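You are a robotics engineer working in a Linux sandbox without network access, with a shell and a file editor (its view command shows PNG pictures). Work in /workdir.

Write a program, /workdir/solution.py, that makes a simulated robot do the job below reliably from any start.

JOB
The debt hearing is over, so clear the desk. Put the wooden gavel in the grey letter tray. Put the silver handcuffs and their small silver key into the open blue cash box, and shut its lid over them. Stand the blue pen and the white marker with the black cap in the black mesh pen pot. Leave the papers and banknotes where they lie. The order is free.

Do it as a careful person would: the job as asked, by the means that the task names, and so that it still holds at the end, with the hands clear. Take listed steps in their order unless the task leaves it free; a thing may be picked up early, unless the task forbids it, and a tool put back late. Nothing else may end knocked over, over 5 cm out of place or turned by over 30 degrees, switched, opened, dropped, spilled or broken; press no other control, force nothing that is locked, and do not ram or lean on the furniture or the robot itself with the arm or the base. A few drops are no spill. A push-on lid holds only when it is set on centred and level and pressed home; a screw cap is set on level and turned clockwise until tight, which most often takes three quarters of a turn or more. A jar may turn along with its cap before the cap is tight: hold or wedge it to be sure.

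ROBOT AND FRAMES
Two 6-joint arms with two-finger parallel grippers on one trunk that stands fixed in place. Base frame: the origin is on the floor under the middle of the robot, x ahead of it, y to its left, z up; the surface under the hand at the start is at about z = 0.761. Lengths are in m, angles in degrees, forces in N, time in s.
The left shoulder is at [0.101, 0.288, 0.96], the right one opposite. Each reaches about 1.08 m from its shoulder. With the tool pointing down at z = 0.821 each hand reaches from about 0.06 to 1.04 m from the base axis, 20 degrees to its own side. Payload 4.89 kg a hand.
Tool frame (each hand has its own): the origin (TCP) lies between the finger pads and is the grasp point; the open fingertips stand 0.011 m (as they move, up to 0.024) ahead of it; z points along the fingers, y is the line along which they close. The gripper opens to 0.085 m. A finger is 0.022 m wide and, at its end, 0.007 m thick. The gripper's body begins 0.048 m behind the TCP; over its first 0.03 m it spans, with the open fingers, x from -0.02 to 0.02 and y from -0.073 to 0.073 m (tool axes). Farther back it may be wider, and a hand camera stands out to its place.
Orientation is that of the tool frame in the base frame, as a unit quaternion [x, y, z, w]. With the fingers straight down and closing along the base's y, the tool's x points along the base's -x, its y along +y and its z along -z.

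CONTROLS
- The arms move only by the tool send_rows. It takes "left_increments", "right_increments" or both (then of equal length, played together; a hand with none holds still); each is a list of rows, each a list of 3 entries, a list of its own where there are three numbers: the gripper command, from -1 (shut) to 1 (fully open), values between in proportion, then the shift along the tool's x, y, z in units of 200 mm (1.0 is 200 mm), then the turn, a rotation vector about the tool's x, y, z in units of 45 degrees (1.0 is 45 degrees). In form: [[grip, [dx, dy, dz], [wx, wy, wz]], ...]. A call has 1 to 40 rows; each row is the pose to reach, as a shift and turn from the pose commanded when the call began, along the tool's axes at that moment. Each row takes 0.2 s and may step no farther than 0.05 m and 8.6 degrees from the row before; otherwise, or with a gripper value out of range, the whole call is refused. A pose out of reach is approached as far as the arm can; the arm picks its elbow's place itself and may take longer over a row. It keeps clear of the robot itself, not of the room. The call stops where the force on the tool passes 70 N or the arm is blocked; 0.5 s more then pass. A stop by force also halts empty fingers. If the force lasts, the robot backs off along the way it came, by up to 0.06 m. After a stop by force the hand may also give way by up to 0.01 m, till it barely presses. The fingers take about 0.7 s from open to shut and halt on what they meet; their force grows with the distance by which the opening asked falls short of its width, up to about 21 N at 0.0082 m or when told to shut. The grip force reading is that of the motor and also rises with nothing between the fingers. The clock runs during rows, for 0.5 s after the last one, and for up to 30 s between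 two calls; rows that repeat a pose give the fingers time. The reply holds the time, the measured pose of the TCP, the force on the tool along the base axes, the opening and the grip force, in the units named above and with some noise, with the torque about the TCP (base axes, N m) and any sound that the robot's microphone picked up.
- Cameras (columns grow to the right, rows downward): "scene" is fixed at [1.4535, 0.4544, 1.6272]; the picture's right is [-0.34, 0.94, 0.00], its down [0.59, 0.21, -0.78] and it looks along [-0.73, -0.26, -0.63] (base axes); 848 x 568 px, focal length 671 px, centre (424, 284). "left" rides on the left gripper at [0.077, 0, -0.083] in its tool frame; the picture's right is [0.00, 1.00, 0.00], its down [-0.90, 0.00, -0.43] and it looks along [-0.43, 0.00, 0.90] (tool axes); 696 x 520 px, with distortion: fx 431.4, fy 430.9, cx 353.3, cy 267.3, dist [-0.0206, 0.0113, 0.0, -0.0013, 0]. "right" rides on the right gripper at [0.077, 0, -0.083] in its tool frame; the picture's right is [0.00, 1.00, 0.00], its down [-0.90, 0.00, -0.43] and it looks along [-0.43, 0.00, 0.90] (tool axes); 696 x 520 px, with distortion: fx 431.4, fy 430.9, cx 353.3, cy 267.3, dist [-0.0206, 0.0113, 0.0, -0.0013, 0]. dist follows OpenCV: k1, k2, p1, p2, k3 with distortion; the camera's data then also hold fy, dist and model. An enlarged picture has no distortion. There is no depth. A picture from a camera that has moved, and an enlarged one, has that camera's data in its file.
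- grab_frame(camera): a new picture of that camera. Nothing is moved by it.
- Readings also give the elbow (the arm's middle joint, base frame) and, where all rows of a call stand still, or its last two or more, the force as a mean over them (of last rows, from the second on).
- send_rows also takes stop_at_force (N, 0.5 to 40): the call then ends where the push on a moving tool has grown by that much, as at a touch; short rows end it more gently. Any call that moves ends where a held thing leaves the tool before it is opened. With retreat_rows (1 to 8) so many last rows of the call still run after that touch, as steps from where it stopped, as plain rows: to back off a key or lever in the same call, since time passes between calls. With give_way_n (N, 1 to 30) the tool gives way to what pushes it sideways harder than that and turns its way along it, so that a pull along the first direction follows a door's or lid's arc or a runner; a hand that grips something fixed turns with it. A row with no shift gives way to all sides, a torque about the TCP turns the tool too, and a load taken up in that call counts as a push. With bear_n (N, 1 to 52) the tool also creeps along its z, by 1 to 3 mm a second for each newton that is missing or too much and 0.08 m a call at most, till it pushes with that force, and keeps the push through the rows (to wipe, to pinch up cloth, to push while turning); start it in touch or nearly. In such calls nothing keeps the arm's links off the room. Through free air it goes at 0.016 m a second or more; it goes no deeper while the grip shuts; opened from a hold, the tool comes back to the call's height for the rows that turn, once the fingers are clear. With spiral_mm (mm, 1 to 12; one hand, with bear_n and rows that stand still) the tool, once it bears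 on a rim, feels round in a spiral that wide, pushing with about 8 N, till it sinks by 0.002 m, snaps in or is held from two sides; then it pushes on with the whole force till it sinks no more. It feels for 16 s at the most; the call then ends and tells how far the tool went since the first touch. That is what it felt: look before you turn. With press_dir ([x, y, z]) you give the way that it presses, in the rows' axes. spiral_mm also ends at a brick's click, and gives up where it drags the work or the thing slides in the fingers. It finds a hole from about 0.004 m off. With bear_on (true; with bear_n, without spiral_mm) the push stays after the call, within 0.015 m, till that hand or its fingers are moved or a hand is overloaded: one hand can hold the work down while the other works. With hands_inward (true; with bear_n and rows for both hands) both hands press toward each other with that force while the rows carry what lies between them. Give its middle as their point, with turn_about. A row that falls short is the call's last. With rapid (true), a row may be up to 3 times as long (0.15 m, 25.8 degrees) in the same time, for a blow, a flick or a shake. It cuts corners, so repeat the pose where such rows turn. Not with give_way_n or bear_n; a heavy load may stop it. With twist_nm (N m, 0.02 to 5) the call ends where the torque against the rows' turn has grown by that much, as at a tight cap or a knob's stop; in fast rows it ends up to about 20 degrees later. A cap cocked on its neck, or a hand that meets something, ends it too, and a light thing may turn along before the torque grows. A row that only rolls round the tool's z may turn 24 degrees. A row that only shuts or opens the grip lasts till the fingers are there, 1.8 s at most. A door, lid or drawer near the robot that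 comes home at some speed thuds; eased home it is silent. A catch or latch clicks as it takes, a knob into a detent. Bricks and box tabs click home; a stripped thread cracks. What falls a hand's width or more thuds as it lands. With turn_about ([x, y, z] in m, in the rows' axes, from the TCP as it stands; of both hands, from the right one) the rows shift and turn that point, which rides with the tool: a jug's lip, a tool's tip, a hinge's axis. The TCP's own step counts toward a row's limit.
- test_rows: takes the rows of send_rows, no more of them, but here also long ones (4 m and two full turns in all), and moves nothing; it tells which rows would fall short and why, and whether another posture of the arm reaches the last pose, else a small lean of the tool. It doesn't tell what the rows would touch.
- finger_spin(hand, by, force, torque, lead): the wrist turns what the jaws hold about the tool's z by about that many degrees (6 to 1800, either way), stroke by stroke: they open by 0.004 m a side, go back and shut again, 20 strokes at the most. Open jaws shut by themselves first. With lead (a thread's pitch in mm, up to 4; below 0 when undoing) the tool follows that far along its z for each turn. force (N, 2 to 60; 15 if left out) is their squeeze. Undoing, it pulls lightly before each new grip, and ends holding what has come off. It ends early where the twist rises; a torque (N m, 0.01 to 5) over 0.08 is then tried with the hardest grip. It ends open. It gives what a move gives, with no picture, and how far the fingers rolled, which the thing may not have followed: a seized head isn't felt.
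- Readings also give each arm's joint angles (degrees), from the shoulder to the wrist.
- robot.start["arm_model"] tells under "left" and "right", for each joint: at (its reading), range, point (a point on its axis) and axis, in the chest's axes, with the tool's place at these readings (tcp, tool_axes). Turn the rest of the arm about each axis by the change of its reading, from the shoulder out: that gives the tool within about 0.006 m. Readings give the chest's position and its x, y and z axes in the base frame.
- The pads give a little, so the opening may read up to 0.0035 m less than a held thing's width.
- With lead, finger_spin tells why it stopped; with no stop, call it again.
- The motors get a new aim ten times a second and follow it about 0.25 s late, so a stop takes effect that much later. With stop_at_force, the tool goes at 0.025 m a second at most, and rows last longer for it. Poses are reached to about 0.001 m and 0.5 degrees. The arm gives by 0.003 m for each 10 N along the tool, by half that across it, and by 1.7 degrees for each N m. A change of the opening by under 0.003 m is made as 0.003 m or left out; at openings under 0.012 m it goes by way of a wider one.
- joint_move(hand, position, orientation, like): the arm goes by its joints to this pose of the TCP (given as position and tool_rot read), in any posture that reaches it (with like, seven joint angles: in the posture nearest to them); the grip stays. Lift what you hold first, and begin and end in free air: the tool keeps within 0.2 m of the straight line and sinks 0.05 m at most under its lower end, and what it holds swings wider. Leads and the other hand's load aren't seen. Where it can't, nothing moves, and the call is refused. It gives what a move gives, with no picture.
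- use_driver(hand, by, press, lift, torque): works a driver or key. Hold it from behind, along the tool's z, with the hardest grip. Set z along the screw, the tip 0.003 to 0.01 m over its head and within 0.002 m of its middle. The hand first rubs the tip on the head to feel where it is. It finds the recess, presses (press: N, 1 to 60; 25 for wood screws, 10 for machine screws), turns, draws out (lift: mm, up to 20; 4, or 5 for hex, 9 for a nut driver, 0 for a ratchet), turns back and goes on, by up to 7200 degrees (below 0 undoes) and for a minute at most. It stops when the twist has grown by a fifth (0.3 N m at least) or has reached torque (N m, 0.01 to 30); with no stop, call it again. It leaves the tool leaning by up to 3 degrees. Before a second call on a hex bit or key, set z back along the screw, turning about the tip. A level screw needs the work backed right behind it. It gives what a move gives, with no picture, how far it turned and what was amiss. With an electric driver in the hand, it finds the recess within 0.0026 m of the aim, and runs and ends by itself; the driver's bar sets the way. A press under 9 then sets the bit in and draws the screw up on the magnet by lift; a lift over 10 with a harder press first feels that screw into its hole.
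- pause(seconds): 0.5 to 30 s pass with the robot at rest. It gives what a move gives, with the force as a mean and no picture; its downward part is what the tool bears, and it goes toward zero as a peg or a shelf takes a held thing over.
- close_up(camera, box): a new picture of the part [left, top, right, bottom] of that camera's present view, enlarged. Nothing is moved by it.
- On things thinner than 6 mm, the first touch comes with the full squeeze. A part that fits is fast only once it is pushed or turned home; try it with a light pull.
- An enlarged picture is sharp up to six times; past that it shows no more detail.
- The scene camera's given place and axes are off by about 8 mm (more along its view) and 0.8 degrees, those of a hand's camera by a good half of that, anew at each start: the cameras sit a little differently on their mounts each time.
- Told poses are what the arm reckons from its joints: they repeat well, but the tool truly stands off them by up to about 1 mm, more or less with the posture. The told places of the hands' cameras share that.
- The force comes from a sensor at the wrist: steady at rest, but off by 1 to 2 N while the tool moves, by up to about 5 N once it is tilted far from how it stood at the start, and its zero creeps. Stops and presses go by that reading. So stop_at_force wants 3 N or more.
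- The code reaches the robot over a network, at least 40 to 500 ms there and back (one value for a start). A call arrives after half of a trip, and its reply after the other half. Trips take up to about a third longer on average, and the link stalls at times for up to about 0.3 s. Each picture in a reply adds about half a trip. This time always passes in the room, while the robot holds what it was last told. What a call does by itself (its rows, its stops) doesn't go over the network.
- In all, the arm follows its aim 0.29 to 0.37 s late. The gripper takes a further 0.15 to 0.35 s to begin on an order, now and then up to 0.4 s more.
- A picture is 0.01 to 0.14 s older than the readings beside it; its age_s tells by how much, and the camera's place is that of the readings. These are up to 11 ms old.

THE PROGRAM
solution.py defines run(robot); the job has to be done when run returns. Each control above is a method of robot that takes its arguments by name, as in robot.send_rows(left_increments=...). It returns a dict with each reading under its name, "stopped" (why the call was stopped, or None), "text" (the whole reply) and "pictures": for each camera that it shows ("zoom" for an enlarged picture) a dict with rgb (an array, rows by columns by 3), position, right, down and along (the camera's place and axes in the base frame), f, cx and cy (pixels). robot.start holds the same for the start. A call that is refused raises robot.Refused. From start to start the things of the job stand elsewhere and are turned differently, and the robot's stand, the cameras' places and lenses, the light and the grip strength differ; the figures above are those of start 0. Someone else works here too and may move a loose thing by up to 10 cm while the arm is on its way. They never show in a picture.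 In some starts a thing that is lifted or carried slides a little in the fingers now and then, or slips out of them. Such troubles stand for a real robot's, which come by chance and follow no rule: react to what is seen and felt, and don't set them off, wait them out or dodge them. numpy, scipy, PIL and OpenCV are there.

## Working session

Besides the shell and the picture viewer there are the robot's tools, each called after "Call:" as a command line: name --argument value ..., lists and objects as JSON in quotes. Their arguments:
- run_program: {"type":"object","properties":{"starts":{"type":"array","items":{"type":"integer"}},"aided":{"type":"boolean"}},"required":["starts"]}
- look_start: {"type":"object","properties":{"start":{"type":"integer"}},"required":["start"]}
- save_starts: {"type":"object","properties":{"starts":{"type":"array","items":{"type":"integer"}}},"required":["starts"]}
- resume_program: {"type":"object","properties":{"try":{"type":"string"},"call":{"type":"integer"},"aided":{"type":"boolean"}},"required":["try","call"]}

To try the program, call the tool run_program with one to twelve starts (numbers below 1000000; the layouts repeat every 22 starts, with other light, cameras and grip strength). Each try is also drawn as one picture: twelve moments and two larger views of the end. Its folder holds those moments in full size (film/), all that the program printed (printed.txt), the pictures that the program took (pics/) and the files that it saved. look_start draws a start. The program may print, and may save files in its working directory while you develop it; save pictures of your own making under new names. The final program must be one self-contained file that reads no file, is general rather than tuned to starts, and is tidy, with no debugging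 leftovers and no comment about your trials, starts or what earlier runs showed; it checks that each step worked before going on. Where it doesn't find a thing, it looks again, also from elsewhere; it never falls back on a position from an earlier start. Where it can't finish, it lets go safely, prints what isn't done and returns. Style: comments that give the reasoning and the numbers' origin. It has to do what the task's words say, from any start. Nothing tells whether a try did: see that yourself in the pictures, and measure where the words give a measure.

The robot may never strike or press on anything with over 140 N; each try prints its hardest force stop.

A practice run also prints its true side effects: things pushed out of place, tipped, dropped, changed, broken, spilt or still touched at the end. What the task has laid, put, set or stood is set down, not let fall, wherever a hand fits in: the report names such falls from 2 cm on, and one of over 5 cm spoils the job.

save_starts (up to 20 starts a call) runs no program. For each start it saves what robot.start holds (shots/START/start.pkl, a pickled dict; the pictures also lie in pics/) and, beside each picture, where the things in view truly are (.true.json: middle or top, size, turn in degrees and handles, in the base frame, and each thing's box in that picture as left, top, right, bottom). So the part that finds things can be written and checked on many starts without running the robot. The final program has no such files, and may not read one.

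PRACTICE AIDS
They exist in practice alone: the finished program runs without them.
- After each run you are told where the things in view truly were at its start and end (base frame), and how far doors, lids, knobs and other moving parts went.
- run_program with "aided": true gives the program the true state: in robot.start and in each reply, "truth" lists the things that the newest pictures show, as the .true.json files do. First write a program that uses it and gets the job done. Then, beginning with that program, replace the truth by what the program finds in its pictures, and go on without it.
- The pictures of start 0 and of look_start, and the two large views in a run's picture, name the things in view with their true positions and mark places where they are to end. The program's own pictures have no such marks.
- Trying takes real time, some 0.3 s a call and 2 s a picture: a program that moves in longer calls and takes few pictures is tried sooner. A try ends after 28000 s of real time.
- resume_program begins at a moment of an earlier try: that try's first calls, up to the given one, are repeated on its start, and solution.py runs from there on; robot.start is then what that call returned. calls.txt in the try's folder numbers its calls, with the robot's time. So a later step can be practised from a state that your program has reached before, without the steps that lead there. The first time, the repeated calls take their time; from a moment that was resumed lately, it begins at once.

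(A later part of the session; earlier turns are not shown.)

```bash
cd /workdir/dev && sed -n 1,340p p3b_job.py
```

```text
# ---------------------------------------------------------------------------
# Moving one hand at a time
# ---------------------------------------------------------------------------

def cheapest(options, complaint):
    """The option, a tuple that begins with its cost, that costs least."""
    best = min(options, key=lambda option: option[0], default=[np.inf])
    if not np.isfinite(best[0]):
        raise Setback(complaint)
    return best


class Mover:
    TOUCH = 4.0  # N; just above the force sensor's wander in motion

    def __init__(self, robot):
        self.robot, self.arms = robot, Arms(robot)
        self.room = Room(0.761)  # the desk's height as told, until it is measured
        self.hand = "left"
        self.load = None  # balls round what the hand holds, in the tool frame

    @property
    def tool(self):
        return self.arms.pose(self.hand)

    @property
    def opening(self):
        return self.arms.opening(self.hand)

    def switch_to(self, hand):
        self.hand = hand
        self.room.set_idle_arm(OTHER[hand], self.arms.pose(OTHER[hand]))

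    def park(self, hand):
        self.switch_to(hand)
        if apart(self.tool, self.room.parking(hand))[0] > 0.02:
            self.go(self.room.parking(hand))

    def use(self, hand):
        """Work with this hand from now on, with the other one out of the way."""
        self.park(OTHER[hand])
        self.switch_to(hand)

    def each_hand(self, hands=SIDE):
        """For planning: each hand in turn, as if the other one were parked."""
        for hand in hands:
            self.room.set_idle_arm(OTHER[hand], self.room.parking(OTHER[hand]))
            yield hand
        self.switch_to(self.hand)

    def strain(self, hand, poses, opening, load=None, skip=()):
        """For each pose a cost that grows near obstacles and joint limits; inf if impossible."""
        gaps = self.room.clearance(hand, poses, opening, load, skip)
        _, _, elbow, _, bend, roll = np.abs(posture(hand, poses)[0].T)
        cost = (3 * ramp(gaps, 0.035, 0) ** 2 + ramp(elbow, 40, 14) + ramp(elbow, 140, 156)
                + ramp(bend, 35, 62) + 0.5 * ramp(roll, 130, 171))
        return np.where(gaps > 0.002, cost, np.inf)

    def effort(self, poses):
        """A small cost for each pose that grows with how far the joints have to turn."""
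        return np.abs(posture(self.hand, poses)[0] - posture(self.hand, self.tool)[0]).max(1) / 200

    def move(self, *legs, speed=0.05, **options):
        stopped = self.arms.follow(self.hand, legs, speed, **options)
        if stopped:
            raise Setback(stopped)

    def go(self, *poses, skip=(), spare=()):
        """Travel to the first of the poses to which there is a clear way."""
        routes = (legs for pose in poses
                  for legs in self.room.routes(self.hand, self.tool, pose, self.opening, self.load, skip, spare))
        legs = next((legs for legs in routes if self.arms.reaches(self.hand, np.concatenate(legs))), None)
        if legs is None:
            raise NoWay("there is no clear way for the arm")
        self.move(*legs, speed=Arms.FAST if self.load is None else 0.14)
        way, angle = apart(self.tool, legs[-1][-1])
        if way > 0.008 or angle > 4:
            raise Setback("the hand fell short of its goal")

    def feel(self, path, force=TOUCH, speed=0.024):
        """Move gently along the path; tells whether the tool touched something."""
        stopped = self.arms.follow(self.hand, [path], speed, stop_at_force=force)
        if stopped and "force" not in stopped:
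            raise Setback(stopped)
        return bool(stopped)

    def rise(self, height):
        self.move([raised(self.hand, self.tool, self.tool[2, 3] + height)])

    def open_to(self, opening):
        if opening != self.arms.asked[self.hand]:
            self.arms.grip(self.hand, opening)


# ---------------------------------------------------------------------------
# Looking
# ---------------------------------------------------------------------------

def camera_at(point, distance, way, lean, spin):
    """The tool pose from which the camera looks at a point, slanting by `lean` toward `way`."""
    return (shift(*point) @ turn(Z, way) @ turn(Y, -lean) @ turn(Z, spin) @ shift(z=distance)
            @ DOWN @ turn(Z, 90) @ inverse(CAMERA))


class Observer(Mover):
    # Views that together cover one arm's half of the desk: x, y, distance, way, lean, spin.
    SURVEY = [(0.40, 0.50, 0.52, 0, 0, 30), (0.42, 0.15, 0.52, -30, 0, 0), (0.55, -0.12, 0.5, -40, 20, 30),
              (0.88, 0.03, 0.44, -25, 22, 120), (0.78, 0.45, 0.48, 0, 10, 90)]
    HINT = 0.7  # a match that scores this much is worth a closer look

    def __init__(self, robot):
        super().__init__(robot)
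        self.mounts = {camera: np.eye(4) for camera in (*SIDE, "scene")}
        self.overview = []
        self.looks = collections.defaultdict(list)  # for each thing, the views aimed at it so far
        self.dead_ends = collections.defaultdict(list)  # for each thing, where it was sought in vain
        self.matches = {}  # where each thing is; the handcuffs have a match for each cuff
        self.laid = set()  # the things that were held until they rested in their containers
        self.scene_matches = {}  # where the scene camera, with its own errors, last saw each container
        self.unsure = set()  # the containers whose places a hand's camera has yet to confirm

    def place(self, name):
        return self.matches[name][0].pose

    def middle(self, name):
        return np.mean([match.pose[:3, 3] for match in self.matches[name]], 0)

    def note(self, name, *matches):
        self.matches[name] = matches
        self.room.blocks.update(blocks_of(name, matches[0].pose))

    def container_at(self, point):
        for name, half in (("cash box", BOX_HALF), ("letter tray", TRAY_HALF)):
            if name in self.matches and (np.abs(carry(inverse(self.place(name)), point))[:2] < half).all():
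                return name
        return None

    def level(self, name, point):
        """The height of what the thing would lie on at this point."""
        return self.room.desk + (FLOOR if name in HOMES and self.container_at(point) else 0)

    def snap(self, camera):
        picture = self.robot.grab_frame(camera=camera)["pictures"][camera]
        return View(camera, picture, self.mounts, self.opening)

    def survey(self):
        """Views of the whole desk. Each survey takes them from slightly other places."""
        views, offset = [], 0.04 * np.sin(np.array([1, 2]) * len(self.overview))
        for hand, side in SIDE.items():
            self.use(hand)
            self.open_to(0)  # shut fingers hide least
            for x, y, distance, way, lean, spin in self.SURVEY:
                point = (x + offset[0], side * (y + offset[1]), self.room.desk)
                with contextlib.suppress(Setback):
                    self.go(camera_at(point, distance, side * way, lean, side * spin))
                    views.append(self.snap(hand))
        self.overview += views
        return views

    def get_bearings(self):
        """Calibrate the cameras, measure the desk's height and get a first place for each thing."""
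        start = {camera: View(camera, picture, self.mounts, FULL_OPENING)
                 for camera, picture in self.robot.start["pictures"].items()}
        views = [start[hand] for hand in SIDE] + self.survey()
        self.room.desk = calibrate(views, self.mounts, self.room.desk)
        for name in SHAPES:
            for match in find(name, views, self.room.desk)[:1]:
                self.note(name, match)
        for name in CONTAINERS:
            if name not in self.matches or self.matches[name][0].score < 1:
                self.locate(name)
            for match in find(name, [start["scene"]], self.room.desk, self.middle(name), 0.05)[:1]:
                self.scene_matches[name] = match
        return True

    def look(self, name, point, distance):
        """One more view of a point, from a side that the last ones did not have, so that
        the arm's shadow and the glare fall elsewhere. The point is put 10 degrees above the
        picture's middle, well clear of the fingers."""
        ways = {hand: np.linalg.norm((point - shoulder(hand))[:2]) for hand in SIDE}
        self.use(self.hand if 0.35 < ways[self.hand] < 0.75 else min(ways, key=ways.get))
        aim = CAMERA @ turn(X, -10) @ inverse(CAMERA)
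        poses = np.array([camera_at(point, distance * far, way, lean, spin - way) @ aim
                          for far in (1, 1.3, 1.7) for lean in (0, 18, 34)
                          for way in range(0, 360 if lean else 1, 45) for spin in range(0, 360, 30)])
        cameras = poses @ CAMERA
        eyes = cameras[:, :3, 3]
        sight_lines = np.dstack([np.linspace(point, eyes, 30, axis=1)[:, 2:], np.zeros((len(eyes), 28))])
        cost = (self.strain(self.hand, poses, self.opening) + self.effort(poses)
                + 9 * (self.room.clearance(self.hand, poses, self.opening) < 0.04)
                + 9 * (self.room.headroom(poses, 0) < 0)
                + 4 * ramp(self.room.gap(sight_lines, (name, *PENS)), 0.02, 0)
                + np.linalg.norm(eyes - point - distance * Z, axis=1) / distance)
        for view in self.looks[name][-3:]:
            cost += 2 * ramp(np.linalg.norm(eyes - view.pose[:3, 3], axis=1), 0.5 * distance, 0)
            cost += 0.6 * ramp(cameras[:, :3, 0] @ view.pose[:3, 0], 0.5, 1)
        with contextlib.suppress(NoWay):  # then the view from here has to do
            self.go(*(poses[i] for i in np.argsort(cost)[:12] if np.isfinite(cost[i])))
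        self.open_to(0)
        self.looks[name].append(self.snap(self.hand))

    def sight(self, name, point):
        """Look closely round a point until views from different sides agree on the thing."""
        distance = SHAPES[name][0].view_distance
        point = np.r_[point[:2], self.room.desk]
        self.look(name, point, distance)
        for count in (2, 3, 4):
            self.look(name, point, distance)
            matches = find(name, self.looks[name][-count:], self.level(name, point), point)
            if not matches or matches[0].score < 0.9:
                continue
            matches = with_other_cuff(matches) if name == "handcuffs" else matches[:1]
            aimed_at, point = point, np.mean([match.pose[:3, 3] for match in matches], 0)
            if matches[0].score >= 1 and np.linalg.norm(point - aimed_at) < distance / 5:
                self.note(name, *matches)
                return True
        return False

    def hints(self, name, matches):
        """The three most promising spots. One that was followed up in vain before moves down the list."""
        def promise(match):
            return match.score - 0.2 * sum(apart(match.pose, pose)[0] < 0.04 for pose in self.dead_ends[name])

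        first = len(self.dead_ends[name])
        for match in sorted(matches, key=promise, reverse=True):
            followed = self.dead_ends[name][first:]
            if (promise(match) > self.HINT and len(followed) < 3
                    and all(apart(match.pose, pose)[0] > 0.06 for pose in followed)):
                yield match.pose[:3, 3]
                self.dead_ends[name].append(match.pose)

    def leads(self, name):
        """Where to look for a thing: where it last was, round there, and then anywhere."""
        desk = self.room.desk
        if name in self.matches:
            last = np.r_[self.middle(name)[:2], desk]
            yield last
            for _ in range(2):
                self.look(name, last, 0.44)
            yield from self.hints(name, find(name, self.looks[name][-2:], desk, last, 0.32))
        views = self.survey()
        yield from self.hints(name, find(name, views, desk))
        # Glare or something tall may spoil most views of a thing that one view shows plainly.
        yield from self.hints(name, [match for view in views for match in find(name, [view], desk)])

    def locate(self, name):
        if not any(self.sight(name, point) for point in self.leads(name)):
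            raise Setback(f"no sign of the {name} on the desk")

    def lies_as_laid(self, name):
        """It is known just where the thing was set down, so even a faint match there confirms
        it, as in a container's shade. Of the handcuffs either cuff will do."""
        point = self.middle(name)
        for _ in range(4):
            self.look(name, point, 1.2 * SHAPES[name][0].view_distance)
            matches = find(name, self.looks[name][-1:], self.level(name, point), point,
                           0.09 if name == "handcuffs" else 0.015)
            if any(match.score > 0.8 and self.container_at(match.pose[:3, 3]) for match in matches):
                return True
        return False

    def stands_in_pot(self, name):
        """A pen in the pot may happen to point at the camera, so there are several looks."""
        for _ in range(3):
            self.look("pen pot", self.middle("pen pot"), SHAPES["pen pot"][0].view_distance)
            match = find_standing(name, self.looks["pen pot"][-3:], self.place("pen pot"))
            if match.score >= 1:
                self.note(name, match)
                return True
        return False

    def is_home(self, name):
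        """Look for a thing, wherever it is, and tell whether it is in its container."""
        if name in PENS:
            self.locate("pen pot")
            nearby = name in self.matches and np.linalg.norm(self.middle(name) - self.middle("pen pot")) < 0.2
            if nearby and self.stands_in_pot(name):
                return True
        elif name in self.laid and self.lies_as_laid(name):
            return True
        try:
            self.locate(name)
        except Setback:  # it is nowhere else, so it is enough that it was felt to rest in its container
            if name in self.laid or name in PENS and self.stands_in_pot(name):
                return True
            raise
        if name == "handcuffs" and name not in self.laid and len(self.matches[name]) < 2:
            return False  # after a slip, the cuff that does not show may hang outside the wall
        ends = [carry(match.pose, HANDLING[name][match.form].load[end, :3])
                for match in self.matches[name] for end in (0, -1)]
        return all(self.container_at(point) == HOMES[name] for point in ends)

    def moved_containers(self):
        """A busy hand's camera is half blind, so the scene camera tells whether someone may have
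        shifted a container; one that the arm merely hides is not seen anywhere else. Until that
        is settled, the arms keep clear of both places."""
        views = [self.snap("scene")]
        for name, before in self.scene_matches.items():
            for match in find(name, views, self.room.desk, before.pose[:3, 3], 0.11)[:1]:
                if match.score > max(1.1, score_at(name, before, views) + 0.3):
                    self.scene_matches[name] = match
                    self.unsure.add(name)
                    moved = shift(*(match.pose - before.pose)[:3, 3]) @ self.place(name)
                    for part, blocks in blocks_of(name, moved).items():
                        self.room.blocks[part] += blocks
        return self.unsure

    def confirm_containers(self):
        while self.unsure:
            self.locate(self.unsure.pop())

    def untidiness(self, points):
        """0 where the surveys saw nothing but bare wood within 4 cm, up to 1 elsewhere."""
        grid = Grid(DESK_LOW, DESK_HIGH, BARE_DESK.step)
        maps = BARE_DESK.evidence(self.overview, grid, self.room.desk)
        untidy = blur(np.abs(maps["edge", 0]) + 0.3 * (1 - maps["wood", 0]), 2)
        untidy = cv2.dilate(untidy, np.ones((21, 21), np.uint8))
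        cells = (points - grid.low) / grid.step
        return ndimage.map_coordinates(untidy, [cells[..., 1], cells[..., 0]], order=1, cval=1)


# ---------------------------------------------------------------------------
# The job
# ---------------------------------------------------------------------------

class Hold:
    """One way to take a thing as it lies."""

    def __init__(self, name, hand, match, grip):
        self.name, self.hand, self.match, self.grip = name, hand, match, grip
        self.handling = HANDLING[name][match.form]
        self.tool = match.pose @ grip.pose
        # A pen may go in either end first; its frame is turned so that +x is the foot.
        self.in_hand = turn(Z, 180) @ grip.pose if name in PENS and grip.pose[0, 3] > 0 else grip.pose


class Job(Observer):
    ATTEMPTS = 10
```

```bash
cd /workdir/dev && sed -n 341,640p p3b_job.py
```

```text
    HAND_OVER = 14.0  # the cost of passing a thing to the other hand; any direct way costs less

    def __init__(self, robot):
        super().__init__(robot)
        self.mishaps = []  # tool poses at which taking or setting down failed

    def mistrust(self, poses):
        """For each pose a cost that steers the next attempt away from those that failed."""
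        poses = np.reshape(poses, (-1, 4, 4))
        return sum((np.linalg.norm(poses[:, :3, 3] - mishap[:3, 3], axis=1) < 0.025)
                   * (0.5 + (np.abs(poses - mishap).max((1, 2)) < 0.1)) for mishap in self.mishaps)

    # Planning ---------------------------------------------------------------

    def way_costs(self, hold, ways):
        """How hard each way of setting down is; `ways` holds the thing's poses along each.
        A pen that already stands in the pot gives way, so it may be brushed if need be."""
        poses = ways.reshape(-1, 4, 4)
        balls = np.hstack([moved_balls(poses, hold.handling.load),
                           moved_balls(poses @ hold.in_hand, hand_balls(hold.grip.opening))])
        costs = (self.strain(hold.hand, poses @ hold.in_hand, hold.grip.opening, skip=(hold.name, *PENS))
                 + 3 * ramp(self.room.gap(balls, (hold.name, HOMES[hold.name])), 0.012, -0.008)).reshape(len(ways), -1)
        return (costs.max(1) + costs.mean(1) + self.mistrust(ways[:, -1] @ hold.in_hand)
                + 3 * np.linalg.norm((ways[:, 0] - hold.match.pose)[:, :2, 3], axis=1))

    def best_berth(self, hold):
        """The cost and the thing's poses of the easiest way into its container."""
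        berths = hold.handling.berths
        ways = self.place(HOMES[hold.name]) @ np.array([berth.way for berth in berths])
        costs = self.way_costs(hold, ways) + [berth.cost for berth in berths]
        return costs.min(), ways[costs.argmin()]

    def best_lift(self, hold):
        """The cost and the tool poses of lifting a thing off the desk. To follow the chain's
        arc at the end of its reach, the hand may lean outward about the held cuff's eye."""
        if hold.name != "handcuffs":
            return 0, [shift(z=HOVER) @ hold.tool]
        eye = eye_of(hold.match)
        points = eye + np.outer(np.linspace(CHAIN, 0.165, 5), Z)
        for other in self.matches[hold.name]:
            if other is not hold.match:
                points = carry(other.pose, chain_arc(CUFFS[other.form]))
        axis, options = np.cross(eye - shoulder(hold.hand), Z), []
        for lean in (0, 12, 24, 36):
            path = [shift(*point) @ turn(axis, min(lean, 18 + 9 * step)) @ shift(*-eye) @ hold.tool
                    for step, point in enumerate([*points, points[-1] + 0.03 * Z])]
            strain = np.minimum(self.strain(hold.hand, path, 0), 6)
            options.append((strain.mean() + lean / 60, [shift(z=0.012) @ hold.tool, *path]))
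        return min(options, key=lambda option: option[0])

    def holds(self, name, matches, hands=SIDE):
        """The holds worth weighing, each with a cost that counts both ends of the trip.
        Of two cuffs, the upper one and the one that shows more clearly is preferred."""
        best, top = np.inf, max(match.pose[2, 3] for match in matches)
        for hand, match in ((hand, match) for hand in self.each_hand(hands) for match in matches):
            doubt = 3 * ramp(match.score, 1.1, 0.85) + 3 * ramp(top - match.pose[2, 3], 0.003, 0.01)
            for grip in HANDLING[name][match.form].grips:
                hold = Hold(name, hand, match, grip)
                strain = self.strain(hand, [hold.tool, shift(z=HOVER) @ hold.tool], grip.opening, skip=(name,))
                cost = doubt + grip.cost + np.max(strain + self.mistrust(hold.tool))
                if cost < best:
                    cost += self.best_lift(hold)[0] + min(self.best_berth(hold)[0], self.HAND_OVER)
                    best = min(best, cost)
                    yield cost, hold

    # Taking -----------------------------------------------------------------

    def check_held(self, hold):
        if self.opening < 0.001 or abs(self.opening - hold.grip.width) > 0.007:
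            raise Setback(f"the fingers stand {self.opening:.4f} m apart, so they do not hold it properly")

    def take(self, hold):
        name, grip = hold.name, hold.grip
        self.use(hold.hand)
        self.open_to(grip.opening)
        self.go(shift(z=HOVER) @ hold.tool, skip=(name,))
        # The hand's own shadow can hide the thing, so a second try at the same spot goes by feel.
        first_try = not np.any(self.mistrust(hold.tool))
        self.mishaps.append(hold.tool)
        if self.moved_containers() or first_try and score_at(name, hold.match, [self.snap(self.hand)]) < 0.55:
            raise Setback("things are no longer where they were seen")
        self.move([shift(z=HOVER - 0.01) @ hold.tool])
        if name == "gavel":
            if self.feel([hold.tool]):
                raise Setback("the fingers met something beside the handle")
        else:
            if not self.feel([shift(z=0.005) @ hold.tool]):
                self.feel([shift(z=-0.02) @ hold.tool], speed=0.008)
            elif first_try:
                raise Setback("the fingers did not come down on the desk beside it")
            # The fingertips advance as they shut; the key is too thin for any more room under them.
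            self.rise(tip_reach(grip.width) - tip_reach(grip.opening) + (0 if name == "key" else 0.0005))
        if grip.width > 0.012:  # met at speed, a light thing squirts out from under the pads
            self.open_to(grip.width + 0.002)
            self.open_to(grip.width - 0.0011)
        self.open_to(0)
        self.check_held(hold)
        self.load = moved_balls(inverse(grip.pose)[None], hold.handling.load)[0]
        self.room.blocks.pop(name, None)
        self.laid.discard(name)
        self.move([within_reach(self.hand, pose) for pose in self.best_lift(hold)[1]])
        self.check_held(hold)
        self.mishaps.pop()

    def draw_clear(self, name):
        """Slide a thing that lies too near a wall for the open hand out under one fingertip."""
        match = self.matches[name][0]
        handling, options = HANDLING[name][match.form], []
        if self.room.gap(moved_balls(match.pose[None], handling.load), (name,)) > 0.06:
            raise Setback("neither hand can reach it")
        for hand in self.each_hand():
            for end, way, pitch, flip in itertools.product((0, -1), range(0, 360, 30), (25, 40), FLIPS):
                spot = carry(match.pose @ handling.grips[end].pose, tip_reach(0) * Z)
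                tool, pull = shift(*spot) @ turn(Z, way) @ pinch(0, pitch, flip, 0), shift(*carry(turn(Z, way), 0.05 * X))
                room = self.room.gap(moved_balls((pull @ match.pose)[None], handling.load), (name,))[0]
                path = [shift(z=HOVER) @ tool, tool, pull @ tool]
                cost = np.max(self.strain(hand, path, 0, skip=(name,)) + self.mistrust(tool))
                options.append((cost + 6 * ramp(room, 0.06, 0), hand, tool, pull))
        _, hand, tool, pull = cheapest(options, "neither hand can get at it")
        self.use(hand)
        self.open_to(0)
        self.go(shift(z=HOVER) @ tool, skip=(name,))
        self.mishaps.append(tool)
        if self.feel([shift(z=-0.012) @ tool], speed=0.012):
            self.move([pull @ self.tool], speed=0.02, bear_n=self.TOUCH, press_dir=(-self.tool[2, :3]).tolist())
            self.note(name, match._replace(pose=pull @ match.pose))
        self.rise(HOVER)

    # Setting down -----------------------------------------------------------

    def set_down(self, hold, way):
        """Lower the thing along its way, from the first pose on, until it rests; then let go."""
        poses = way @ hold.in_hand
        self.check_held(hold)
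        force, guarded = self.TOUCH - 1, poses[1:-1]  # the pot is easily tipped
        if hold.name == "handcuffs":  # they take their own 2.4 N off the hand as they land
            self.move(poses[1:-2], speed=0.08)  # so far the hand stays above the rim
            force, guarded = self.TOUCH + 2, poses[-2:-1]
        if not self.feel([*guarded, shift(z=0.008) @ poses[-1]], force):
            self.feel([shift(z=-0.015) @ poses[-1]], self.TOUCH - 1, speed=0.008)
        if self.tool[2, 3] - poses[-1, 2, 3] > 0.018:  # let go from there, it would fall
            self.mishaps.append(poses[-1])
            self.rise(max(poses[0, 2, 3] - self.tool[2, 3], 0.02))
            raise Setback("it met something on the way down")
        self.open_to(self.opening + 0.014)
        self.load = None
        self.note(hold.name, hold.match._replace(pose=way[-1]))
        back = self.tool @ shift(z=-0.025)
        self.move([back, within_reach(self.hand, shift(z=0.045) @ back)])

    def put(self, hold):
        """Bring the held thing into its container; tells whether that could be done."""
        spare = {"lid", *CONTAINERS} - {HOMES[hold.name]} | {"cash box"}
        for _ in range(3):
            cost, way = self.best_berth(hold)
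            if not np.isfinite(cost):
                return False
            try:
                self.go(way[0] @ hold.in_hand, spare=spare)
                if HOMES[hold.name] in self.moved_containers():
                    return False
                self.set_down(hold, way)
                self.laid.add(hold.name)
                return True
            except Setback:
                if self.load is None or self.opening < 0.001:
                    raise
                self.mishaps.append(way[-1] @ hold.in_hand)
        return False

    def lay_aside(self, hold):
        """Set the held thing down on bare wood, if possible where the other hand can go on with it."""
        spots = np.array([shift(x, y, self.room.desk) @ turn(Z, yaw) for x in np.arange(0.35, 0.86, 0.04)
                          for y in np.arange(-0.24, 0.25, 0.04) for yaw in range(0, 360, 30)])
        ways = spots[:, None] @ np.array(hold.handling.laying)
        footprints = np.hstack([moved_balls(ways[:, end], hold.handling.load) for end in (0, -1)])
        footprints[..., 2] = self.room.desk
        costs = (self.way_costs(hold, ways[:, [0, -1]]) + 10 * self.untidiness(footprints[..., :2]).max(1)
                 + 9 * ramp(self.room.gap(footprints), 0.07, 0.02))
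        options = []
        for i in np.argsort(costs)[:200:5]:
            onward = self.holds(hold.name, [hold.match._replace(pose=ways[i, -1])], [OTHER[self.hand]])
            options.append((costs[i] + min((cost for cost, _ in onward), default=2 * self.HAND_OVER), ways[i]))
        way = cheapest(options, "there is no bare spot to lay it on")[1]
        self.go(way[0] @ hold.in_hand)
        self.set_down(hold, way)

    def clear_away(self, name):
        """Tells whether the thing is in its container; if it is not, brings it a step nearer."""
        if self.is_home(name):
            return True
        holds = list(self.holds(name, self.matches[name]))
        if not holds:
            self.draw_clear(name)
            return False
        hold = cheapest(holds, "neither hand can take it")[1]
        try:
            self.take(hold)
            if not self.put(hold):
                self.lay_aside(hold)
        finally:
            if self.load is not None:  # the search for a thing that slipped out begins under the hand
                self.matches[name] = [hold.match._replace(pose=shift(*self.tool[:2, 3], self.room.desk))]
        return False

    # The lid ----------------------------------------------------------------

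    def swing_lid(self):
        self.room.blocks.update(blocks_of("swinging lid", self.place("cash box")))
        options = []
        for hand in self.each_hand():
            for along, tilt, slant, flip in itertools.product((-0.09, -0.04, 0.04, 0.09), (55, 45, 35),
                                                              (0, -20, 20, -40, 40), FLIPS):
                path = lid_path(self.place("cash box"), along, tilt, slant, flip)
                cost = np.max(self.strain(hand, path, LID_GAP, skip=("cash box", "lid")) + self.mistrust(path[1]))
                options.append((cost + abs(along) * 5 + (55 - tilt) / 20 + abs(slant) / 40, hand, path))
        _, hand, path = cheapest(options, "neither hand can follow it")
        self.mishaps.append(path[1])
        self.use(hand)
        self.open_to(LID_GAP)
        self.go(path[0])
        if self.moved_containers() or self.feel(path[1:2]):
            raise Setback("its edge is not where it was seen")
        self.move(path[2:-1], speed=0.06)
        self.move(path[-1:], speed=0.015)
        self.rise(0.07)

    def shut_lid(self):
        """Swing the lid down if it stands open, then feel whether it lies at its shut height."""
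        clicks = self.arms.clicks
        if self.sight("cash box", self.middle("cash box")):
            self.swing_lid()
        box = self.place("cash box")
        self.scene_matches.pop("cash box", None)
        self.room.blocks["lid"] = blocks_of("cash box", box)["lid"] + blocks_of("shut lid", box)["lid"]
        self.open_to(0)
        # Just behind the catch, and clear of the carrying handle.
        poses = np.array([box @ shift(0, -0.062, BOX_TOP) @ turn(Z, yaw) @ pinch(0, pitch, flip, 0)
                          for yaw in range(0, 360, 30) for pitch in (0, 20) for flip in FLIPS])
        costs = self.strain(self.hand, shift(z=0.03) @ poses, 0) + self.effort(poses) + lean_of(poses) / 40
        top = poses[np.argmin(costs)]
        self.go(shift(z=0.03) @ top)
        if not self.feel([shift(z=-0.01) @ top], speed=0.012) or self.tool[2, 3] - top[2, 3] > 0.012:
            raise Setback("it does not lie on the rim")
        # A catch takes up to 40 N; one that has clicked already is only tried lightly.
        self.feel([shift(z=-0.02) @ top], 10 if self.arms.clicks > clicks else 40, speed=0.006)
        height = self.tool[2, 3] - top[2, 3]
        self.rise(0.05)
        if height > 0.003:
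            raise Setback(f"it stays {height:.3f} m open")
        self.room.blocks.update(blocks_of("shut lid", box))
        return True

    # Keeping at it ----------------------------------------------------------

    def let_go(self):
        """Free the hand after a setback. What it still holds is first lowered until it rests."""
        if self.load is not None and self.opening > 0.001:
            with contextlib.suppress(Setback):
                self.feel([shift(z=self.room.desk - self.tool[2, 3]) @ self.tool], self.TOUCH + 2)
        self.load = None
        if self.arms.asked[self.hand] == 0 and self.opening > 0.001:
            self.open_to(self.opening + 0.014)
        if self.tool[2, 3] < self.room.desk + 0.25:
            self.rise(0.06)

    def persist(self, subject, step, *arguments):
        """Repeat a step until it tells that it is done."""
        for _ in range(self.ATTEMPTS):
            try:
                self.confirm_containers()
                if step(*arguments):
                    return True
            except (Setback, self.robot.Refused) as setback:
                print(f"{subject}: {setback}")
                with contextlib.suppress(Setback, self.robot.Refused):
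                    self.let_go()
        return False

    def work(self):
        """Gives what is left undone. The gavel goes first, which makes room round the handcuffs,
        and the pens last, because in the pot they stand in the arms' way."""
        if not self.persist("survey", self.get_bearings):
            return ["nothing was moved, because the desk could not be made out"]
        undone = {}
        for name in ("gavel", "key", "handcuffs", "lid", "marker", "pen"):
            if name != "lid":
                if not self.persist(name, self.clear_away, name):
                    undone[name] = f"the {name} could not be seen in the {HOMES[name]}"
            elif "key" in undone or "handcuffs" in undone or not self.persist(name, self.shut_lid):
                undone[name] = "the cash box is not shut"
        for hand in (self.hand, OTHER[self.hand]):
            with contextlib.suppress(Setback):
                self.park(hand)
        return list(undone.values())


def run(robot):
    undone = Job(robot).work()
    print("Not done: " + "; ".join(undone) if undone else "The desk is cleared.")
```

```bash
cd /workdir/dev && cat p2a_view.py; cat x_spy.py x9.py
```

```text
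# ---------------------------------------------------------------------------
# Pictures and the calibration of the hand cameras
# ---------------------------------------------------------------------------

class Grid:
    """A raster over the desk: columns run along x, rows along y."""

    def __init__(self, low, high, step):
        self.low, self.step = np.asarray(low[:2], float), step
        columns, rows = np.ceil((np.asarray(high[:2]) - self.low) / step).astype(int) + 1
        self.shape = (int(rows), int(columns))

    def place(self, column, row):
        return self.low + self.step * np.stack([column, row], -1)


class View:
    """A picture with what is needed to measure in it. `mounts` holds each camera's true pose
    in its told one, and `opening` is the gap between the fingers that a hand's camera sees."""

    def __init__(self, camera, picture, mounts, opening=None):
        self.camera, self.mounts, self.rgb = camera, mounts, picture["rgb"]
        axes = np.column_stack([picture[axis] for axis in ("right", "down", "along")])
        self.told = frame(axes, picture["position"])
        self.focal = np.array([picture["f"], picture.get("fy", picture["f"])])
        self.centre = np.array([picture["cx"], picture["cy"]])
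        self.lens = np.array([[self.focal[0], 0, self.centre[0]],
                              [0, self.focal[1], self.centre[1]], [0, 0, 1]])
        if "dist" in picture:
            maps = cv2.initUndistortRectifyMap(self.lens, np.asarray(picture["dist"], float), None,
                                               self.lens, self.rgb.shape[1::-1], cv2.CV_32FC1)
            self.rgb = cv2.remap(self.rgb, *maps, cv2.INTER_CUBIC, borderMode=cv2.BORDER_REPLICATE)
        self.clear = np.ones(self.rgb.shape[:2], np.uint8)
        if camera in SIDE:
            self.hide_fingers(opening)

    @property
    def pose(self):
        return self.told @ self.mounts[self.camera]

    def hide_fingers(self, opening):
        """Set `clear` to 0 where the picture shows the hand itself."""
        half, tip = opening / 2, tip_reach(opening)
        # Cross-sections of a finger from tip to knuckle: half width, inner y, outer y, z.
        cuts = [(0.011, half, half + 0.008, tip), (0.011, half, half + 0.013, tip - 0.018),
                (0.011, half, half + 0.015, tip - 0.04), (0.015, half, half + 0.02, tip - 0.043),
                (0.015, half - 0.002, half + 0.035, tip - 0.05),
                (0.015, half / 2, half / 2 + 0.052, -0.06)]
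        into_camera = inverse(CAMERA @ self.mounts[self.camera])
        for side, pair in itertools.product((-1, 1), zip(cuts, cuts[1:])):
            corners = [(x, side * y, z) for wide, inner, outer, z in pair
                       for x in (-wide, wide) for y in (inner, outer)]
            local = carry(into_camera, corners)
            pixels = local[:, :2] / local[:, 2:] * self.focal + self.centre
            cv2.fillConvexPoly(self.clear, cv2.convexHull(pixels.astype(np.int32)), 0)
        # Until the mount is calibrated the fingers may be 5 mm, some 20 pixels, elsewhere.
        rim = 41 if np.array_equal(self.mounts[self.camera], np.eye(4)) else 11
        self.clear = cv2.erode(self.clear, np.ones((rim, rim), np.uint8))

    def project(self, points):
        local = carry(inverse(self.pose), points)
        return local[..., :2] / np.maximum(local[..., 2:], 1e-3) * self.focal + self.centre

    def sample(self, image, points):
        """The image's values where the points appear; 0 outside the picture."""
        pixels = self.project(points)
        return ndimage.map_coordinates(image, [pixels[..., 1], pixels[..., 0]], order=1)

    def pixel_size(self, point):
        return np.linalg.norm(point - self.pose[:3, 3]) / self.focal[0]

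    def flatten(self, grid, height):
        """The picture laid onto the level plane at this height, as if seen from straight
        above, and for each cell the side of a picture pixel there (inf where unseen)."""
        plane = np.array([[grid.step, 0, grid.low[0]], [0, grid.step, grid.low[1]],
                          [0, 0, height], [0, 0, 1]])
        warp = self.lens @ (inverse(self.pose) @ plane)[:3]
        drop = self.pose[2, 3] - height
        shrink = grid.step * self.focal[0] / max(drop, 0.05)
        source = self.rgb.astype(np.float32)
        if shrink > 1.3:  # else the wood's grain would alias into false edges
            source = cv2.GaussianBlur(source, (0, 0), 0.35 * shrink)
        size, mode = grid.shape[::-1], cv2.INTER_LINEAR | cv2.WARP_INVERSE_MAP
        rgb = cv2.warpPerspective(source, warp, size, flags=mode, borderMode=cv2.BORDER_REPLICATE)
        seen = cv2.warpPerspective(self.clear, warp, size, flags=mode)
        rows, columns = np.ogrid[:grid.shape[0], :grid.shape[1]]
        depth = (warp[2, 0] * columns + warp[2, 1] * rows + warp[2, 2]).astype(np.float32)
        seen = (cv2.erode(seen, np.ones((3, 3), np.uint8)) > 0) & (depth > 0.03) & (depth < 2 * drop)
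        return rgb, np.where(seen, depth / np.float32(self.focal[0]), np.float32(np.inf))


def blur(image, sigma):
    return cv2.GaussianBlur(image, (0, 0), sigma)


def tie_points(views, desk):
    """Patches of the desk's grain and print that two views have in common: the views'
    numbers, where each puts the patch, and a 2 x 2 weight (along the grain a patch
    is placed far less surely than across it)."""
    grid = Grid(DESK_LOW, DESK_HIGH, 0.00125)
    half, reach = 18, 20  # cells; 25 mm covers the cameras' told errors and the desk's height
    textures, usable = [], []
    for view in views:
        rgb, size = view.flatten(grid, desk)
        light = np.log(rgb.mean(2) + 20)
        textures.append(np.clip(blur(light, 0.8) - blur(light, 3), -0.06, 0.06))
        seen = ((size < 0.002) & (blur(rgb.mean(2), 5) > 15)).astype(np.uint8)
        usable.append(cv2.erode(seen, np.ones((2 * half + 9,) * 2, np.uint8)))
    ties, edge = [], half + reach
    for first, second in itertools.combinations(range(len(views)), 2):
        both = (usable[first] & usable[second])[edge:-edge:32, edge:-edge:32]
        for row, column in np.argwhere(both) * 32 + edge:
            patch = textures[first][row - half:row + half + 1, column - half:column + half + 1]
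            area = textures[second][row - edge:row + edge + 1, column - edge:column + edge + 1]
            match = cv2.matchTemplate(area, patch, cv2.TM_CCOEFF_NORMED)
            _, best, _, (u, v) = cv2.minMaxLoc(match[1:-1, 1:-1])
            top = match[v:v + 3, u:u + 3]
            twist = (top[0, 2] + top[2, 0] - top[0, 0] - top[2, 2]) / 4
            sharpness = np.array([[2 * best - top[1, 0] - top[1, 2], twist],
                                  [twist, 2 * best - top[0, 1] - top[2, 1]]])
            if best < 0.6 or np.linalg.eigvalsh(sharpness)[0] < 0.003:
                continue
            slope = np.array([top[1, 2] - top[1, 0], top[2, 1] - top[0, 1]]) / 2
            offset = np.array([u, v]) + 1 - reach + np.linalg.solve(sharpness, slope)
            place = grid.place(column, row)
            ties.append((first, second, place, place + offset * grid.step,
                         np.linalg.cholesky(sharpness).T))
    return ties


def calibrate(views, mounts, desk):
    """Find how each camera really sits on its hand, and the desk's height, by making all
    views agree on where the desk's patches lie. Sets `mounts` and gives the height."""
    ties = tie_points(views, desk)
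    if len(ties) < 60:
        raise Setback("too little of the desk was seen to calibrate the cameras")
    first, second, here, there, weights = map(np.array, zip(*ties))
    told = np.array([view.told for view in views])
    hand_of = np.array([list(SIDE).index(view.camera) for view in views])
    rays = [np.array([carry(inverse(views[i].pose), [*place, desk]) for i, place in zip(which, places)])
            for which, places in ((first, here), (second, there))]

    def unpack(values):
        # The unknowns are in units of their told spread: 4 mm, 0.5 degrees, 2 cm.
        return ([frame(cv2.Rodrigues(np.radians(0.5 * part[3:]))[0], 0.004 * part[:3])
                 for part in (values[:6], values[6:12])], desk + 0.02 * values[12])

    def misfits(values):
        corrections, height = unpack(values)
        poses = told @ np.array(corrections)[hand_of]
        spots = []
        for which, ray in zip((first, second), rays):
            way, eye = np.einsum("nij,nj->ni", poses[which, :3, :3], ray), poses[which, :3, 3]
            spots.append((eye + way * (height - eye[:, 2:]) / way[:, 2:])[:, :2])
        return np.einsum("nij,nj->ni", weights, spots[0] - spots[1]) * 1000

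    # Patches on things that stand above the desk do not fit; they are weighed out step by step.
    values, trust = np.zeros(13), np.ones((len(ties), 1))
    for scale in (4, 2, 1, 0.5, 0.25, 0.15, 0.1, 0.1):
        trust = 1 / (1 + (misfits(values) ** 2).sum(1, keepdims=True) / scale ** 2) / scale
        values = optimize.least_squares(lambda v: np.r_[(misfits(v) * trust).ravel(), v], values).x
    corrections, height = unpack(values)
    mounts.update(zip(SIDE, corrections))
    return height



import pickle,time,traceback,builtins
def print(*a,**k): builtins.print(*(a if k else [str(x).replace('; the commanded pose is now the measured one','')[:90] for x in a]),**k)
TN={'marker':'marker pen','key':'handcuff key'}
def true_pose(T,n,desk):
    t=T[TN.get(n,n)] if n!='letter tray' or n in T else dict(T['tray'],centre=T['tray']['top'])
    P=shift(*t['centre'][:2],desk)@turn(Z,t['yaw']+(90 if 'tray' in n else 0))
    return P
class Spy:
    """wraps the robot: logs every call and picture"""
    def __init__(s,r):
        s.r=r; s.start=r.start; s.Refused=r.Refused; s.truth={}; s.n=0; s.f=open('log.pkl','wb'); s.t=open('trace.txt','w'); s.tag='start'; s.last=r.start; s.keep(r.start)
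    def say(s,*a): print(s.n,s.tag,*a,file=s.t,flush=True)
    def keep(s,rep):
        now={t['name']:t for t in rep.get('truth') or []}
        for k,t in now.items():
            o=s.truth.get(k)
            if o and 'centre' in t and np.linalg.norm(np.subtract(o['centre'],t['centre']))>.004: s.say('  truth',k,t['centre'],t.get('yaw'),t.get('tilt'),t.get('now',''))
        s.truth.update(now)
        for cam,p in (rep.get('pictures') or {}).items():
            q=dict(p); q['rgb']=cv2.imencode('.png',p['rgb'])[1]
            pickle.dump(dict(n=s.n,tag=s.tag,hand=cam,pic=q,read={k:v for k,v in s.last.items() if k not in('pictures','truth')},truth=dict(s.truth),now=now),s.f); s.f.flush()
    def __getattr__(s,name):
        def call(**k):
            rep=getattr(s.r,name)(**k); s.n+=1
            if 'left_position' in rep: s.last=rep
            if name=='send_rows':
                h='left' if 'left_increments' in k else 'right'
                s.say(h[0],'t%.0f'%rep['time_s'],np.round(rep[h+'_position'],4).tolist(),'w',rep[h+'_gripper_width'],'F',rep[h+'_ft_force'],k.get('stop_at_force',''),rep['stopped'] or '',rep.get('heard') or '')
            if name=='test_rows' and 'fall short' in rep['text']: s.say('TEST',rep['text'][:300].replace('\n',' '))
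            s.keep(rep); return rep
        return call

def brief(m): return '(%.3f %.3f y%.0f s%.2f f%d)'%(*m.pose[:2,3],heading(m.pose[:,0]),m.score,m.form)
_find,_score_at,_standing=find,score_at,find_standing
def find(name,views,level,near=None,within=0.14):
    t=time.process_time(); M=_find(name,views,level,near,within)
    tr=SPY.truth.get(TN.get(name,name),{})
    SPY.say('FIND',name,views[0].camera[0],len(views),*map(brief,M[:4 if name=='handcuffs' else 2]),'true',tr.get('centre'),tr.get('yaw'),'%.1fs'%(time.process_time()-t)); return M
def score_at(name,m,views):
    v=_score_at(name,m,views); SPY.say('SCORE',name,views[0].camera[0],round(v,2)); return v
def find_standing(name,views,pot):
    m=_standing(name,views,pot); SPY.say('STANDING',name,brief(m),SPY.truth.get(TN.get(name,name),{}).get('centre')); return m
class Logged(Job):
    def persist(s,subject,step,*a):
        s.robot.tag=subject
        def logged(*a):
            try: return step(*a)
            except (Setback,s.robot.Refused) as e:
                s.robot.say('SETBACK',str(e)[:150],'/'.join(f.name for f in traceback.extract_tb(e.__traceback__)[1:])); raise
        r=super().persist(subject,logged,*a)
        if subject=='survey': pickle.dump((s.mounts,s.room.desk),open('cal.pkl','wb')); s.robot.say('DESK',s.room.desk)
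        s.robot.say('RESULT',r); return r
    def take(s,h):
        s.robot.say('TAKE',h.name,h.hand,brief(h.match),'lean %.0f'%lean_of(h.tool),np.round(h.grip.pose[:3,3],3),'z %.4f'%h.tool[2,3]); super().take(h)
    def set_down(s,h,way):
        s.robot.say('SET',np.round((way[-1]@h.in_hand)[:3,3],4),'lean %.0f'%lean_of(way[-1]@h.in_hand)); super().set_down(h,way)
    def swing_lid(s):
        T=s.robot.truth
        if T: s.robot.say('INBOX',*[(k[:9],np.round(carry(inverse(s.place('cash box')),T[k]['centre']),3).tolist()) for k in ('handcuffs','right cuff','handcuff key') if k in T])
        super().swing_lid()
    def lay_aside(s,h): s.robot.say('ASIDE'); super().lay_aside(h)
    def draw_clear(s,n): s.robot.say('DRAW'); super().draw_clear(n)
def run(robot):
    global SPY
    SPY=Spy(robot); undone=Logged(SPY).work()
    print('undone',undone,'t',SPY.last['time_s'],'calls',SPY.n)

# test harness: lets go of each thing once on its way, to exercise the recovery
class Dropper(Logged):
    def put(s,h):
        if h.name in s.todo and np.isfinite(s.best_berth(h)[0]):
            s.todo.remove(h.name); way=s.best_berth(h)[1]
            spare={"lid",*CONTAINERS}-{HOMES[h.name]}|{"cash box"}
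            path=list(np.concatenate(s.room.routes(s.hand,s.tool,way[0]@h.in_hand,s.opening,s.load,(),spare)[0]))
            if h.name=='key': path.append(blend(path[-1],way[1]@h.in_hand,s.rng.uniform(.35,.68)))
            elif h.name in PENS:
                d=s.rng.uniform(.04,.13); far=[i for i,p in enumerate(path) if np.linalg.norm((p-path[-1])[:2,3])>d]; path=path[:far[-1]+1]
            else: path=path[:int(len(path)*s.rng.uniform(.3,1))+1]
            s.move(path,speed=.12); s.robot.say('DROP'); s.open_to(s.opening+.012); s.open_to(0)
            raise Setback('test drop')
        return super().put(h)
def print(*a,**k):
    if k or a[0]=='undone': builtins.print(*a,**k)
def run(robot):
    global SPY
    SPY=Spy(robot); j=Dropper(SPY); j.rng=np.random.default_rng(int(robot.start['pictures']['left']['rgb'].sum()))
    j.todo=['key','marker','pen',['gavel','handcuffs'][j.rng.integers(2)]]
    undone=j.work()
    print('undone',undone,'t',SPY.last['time_s'],'calls',SPY.n)
```

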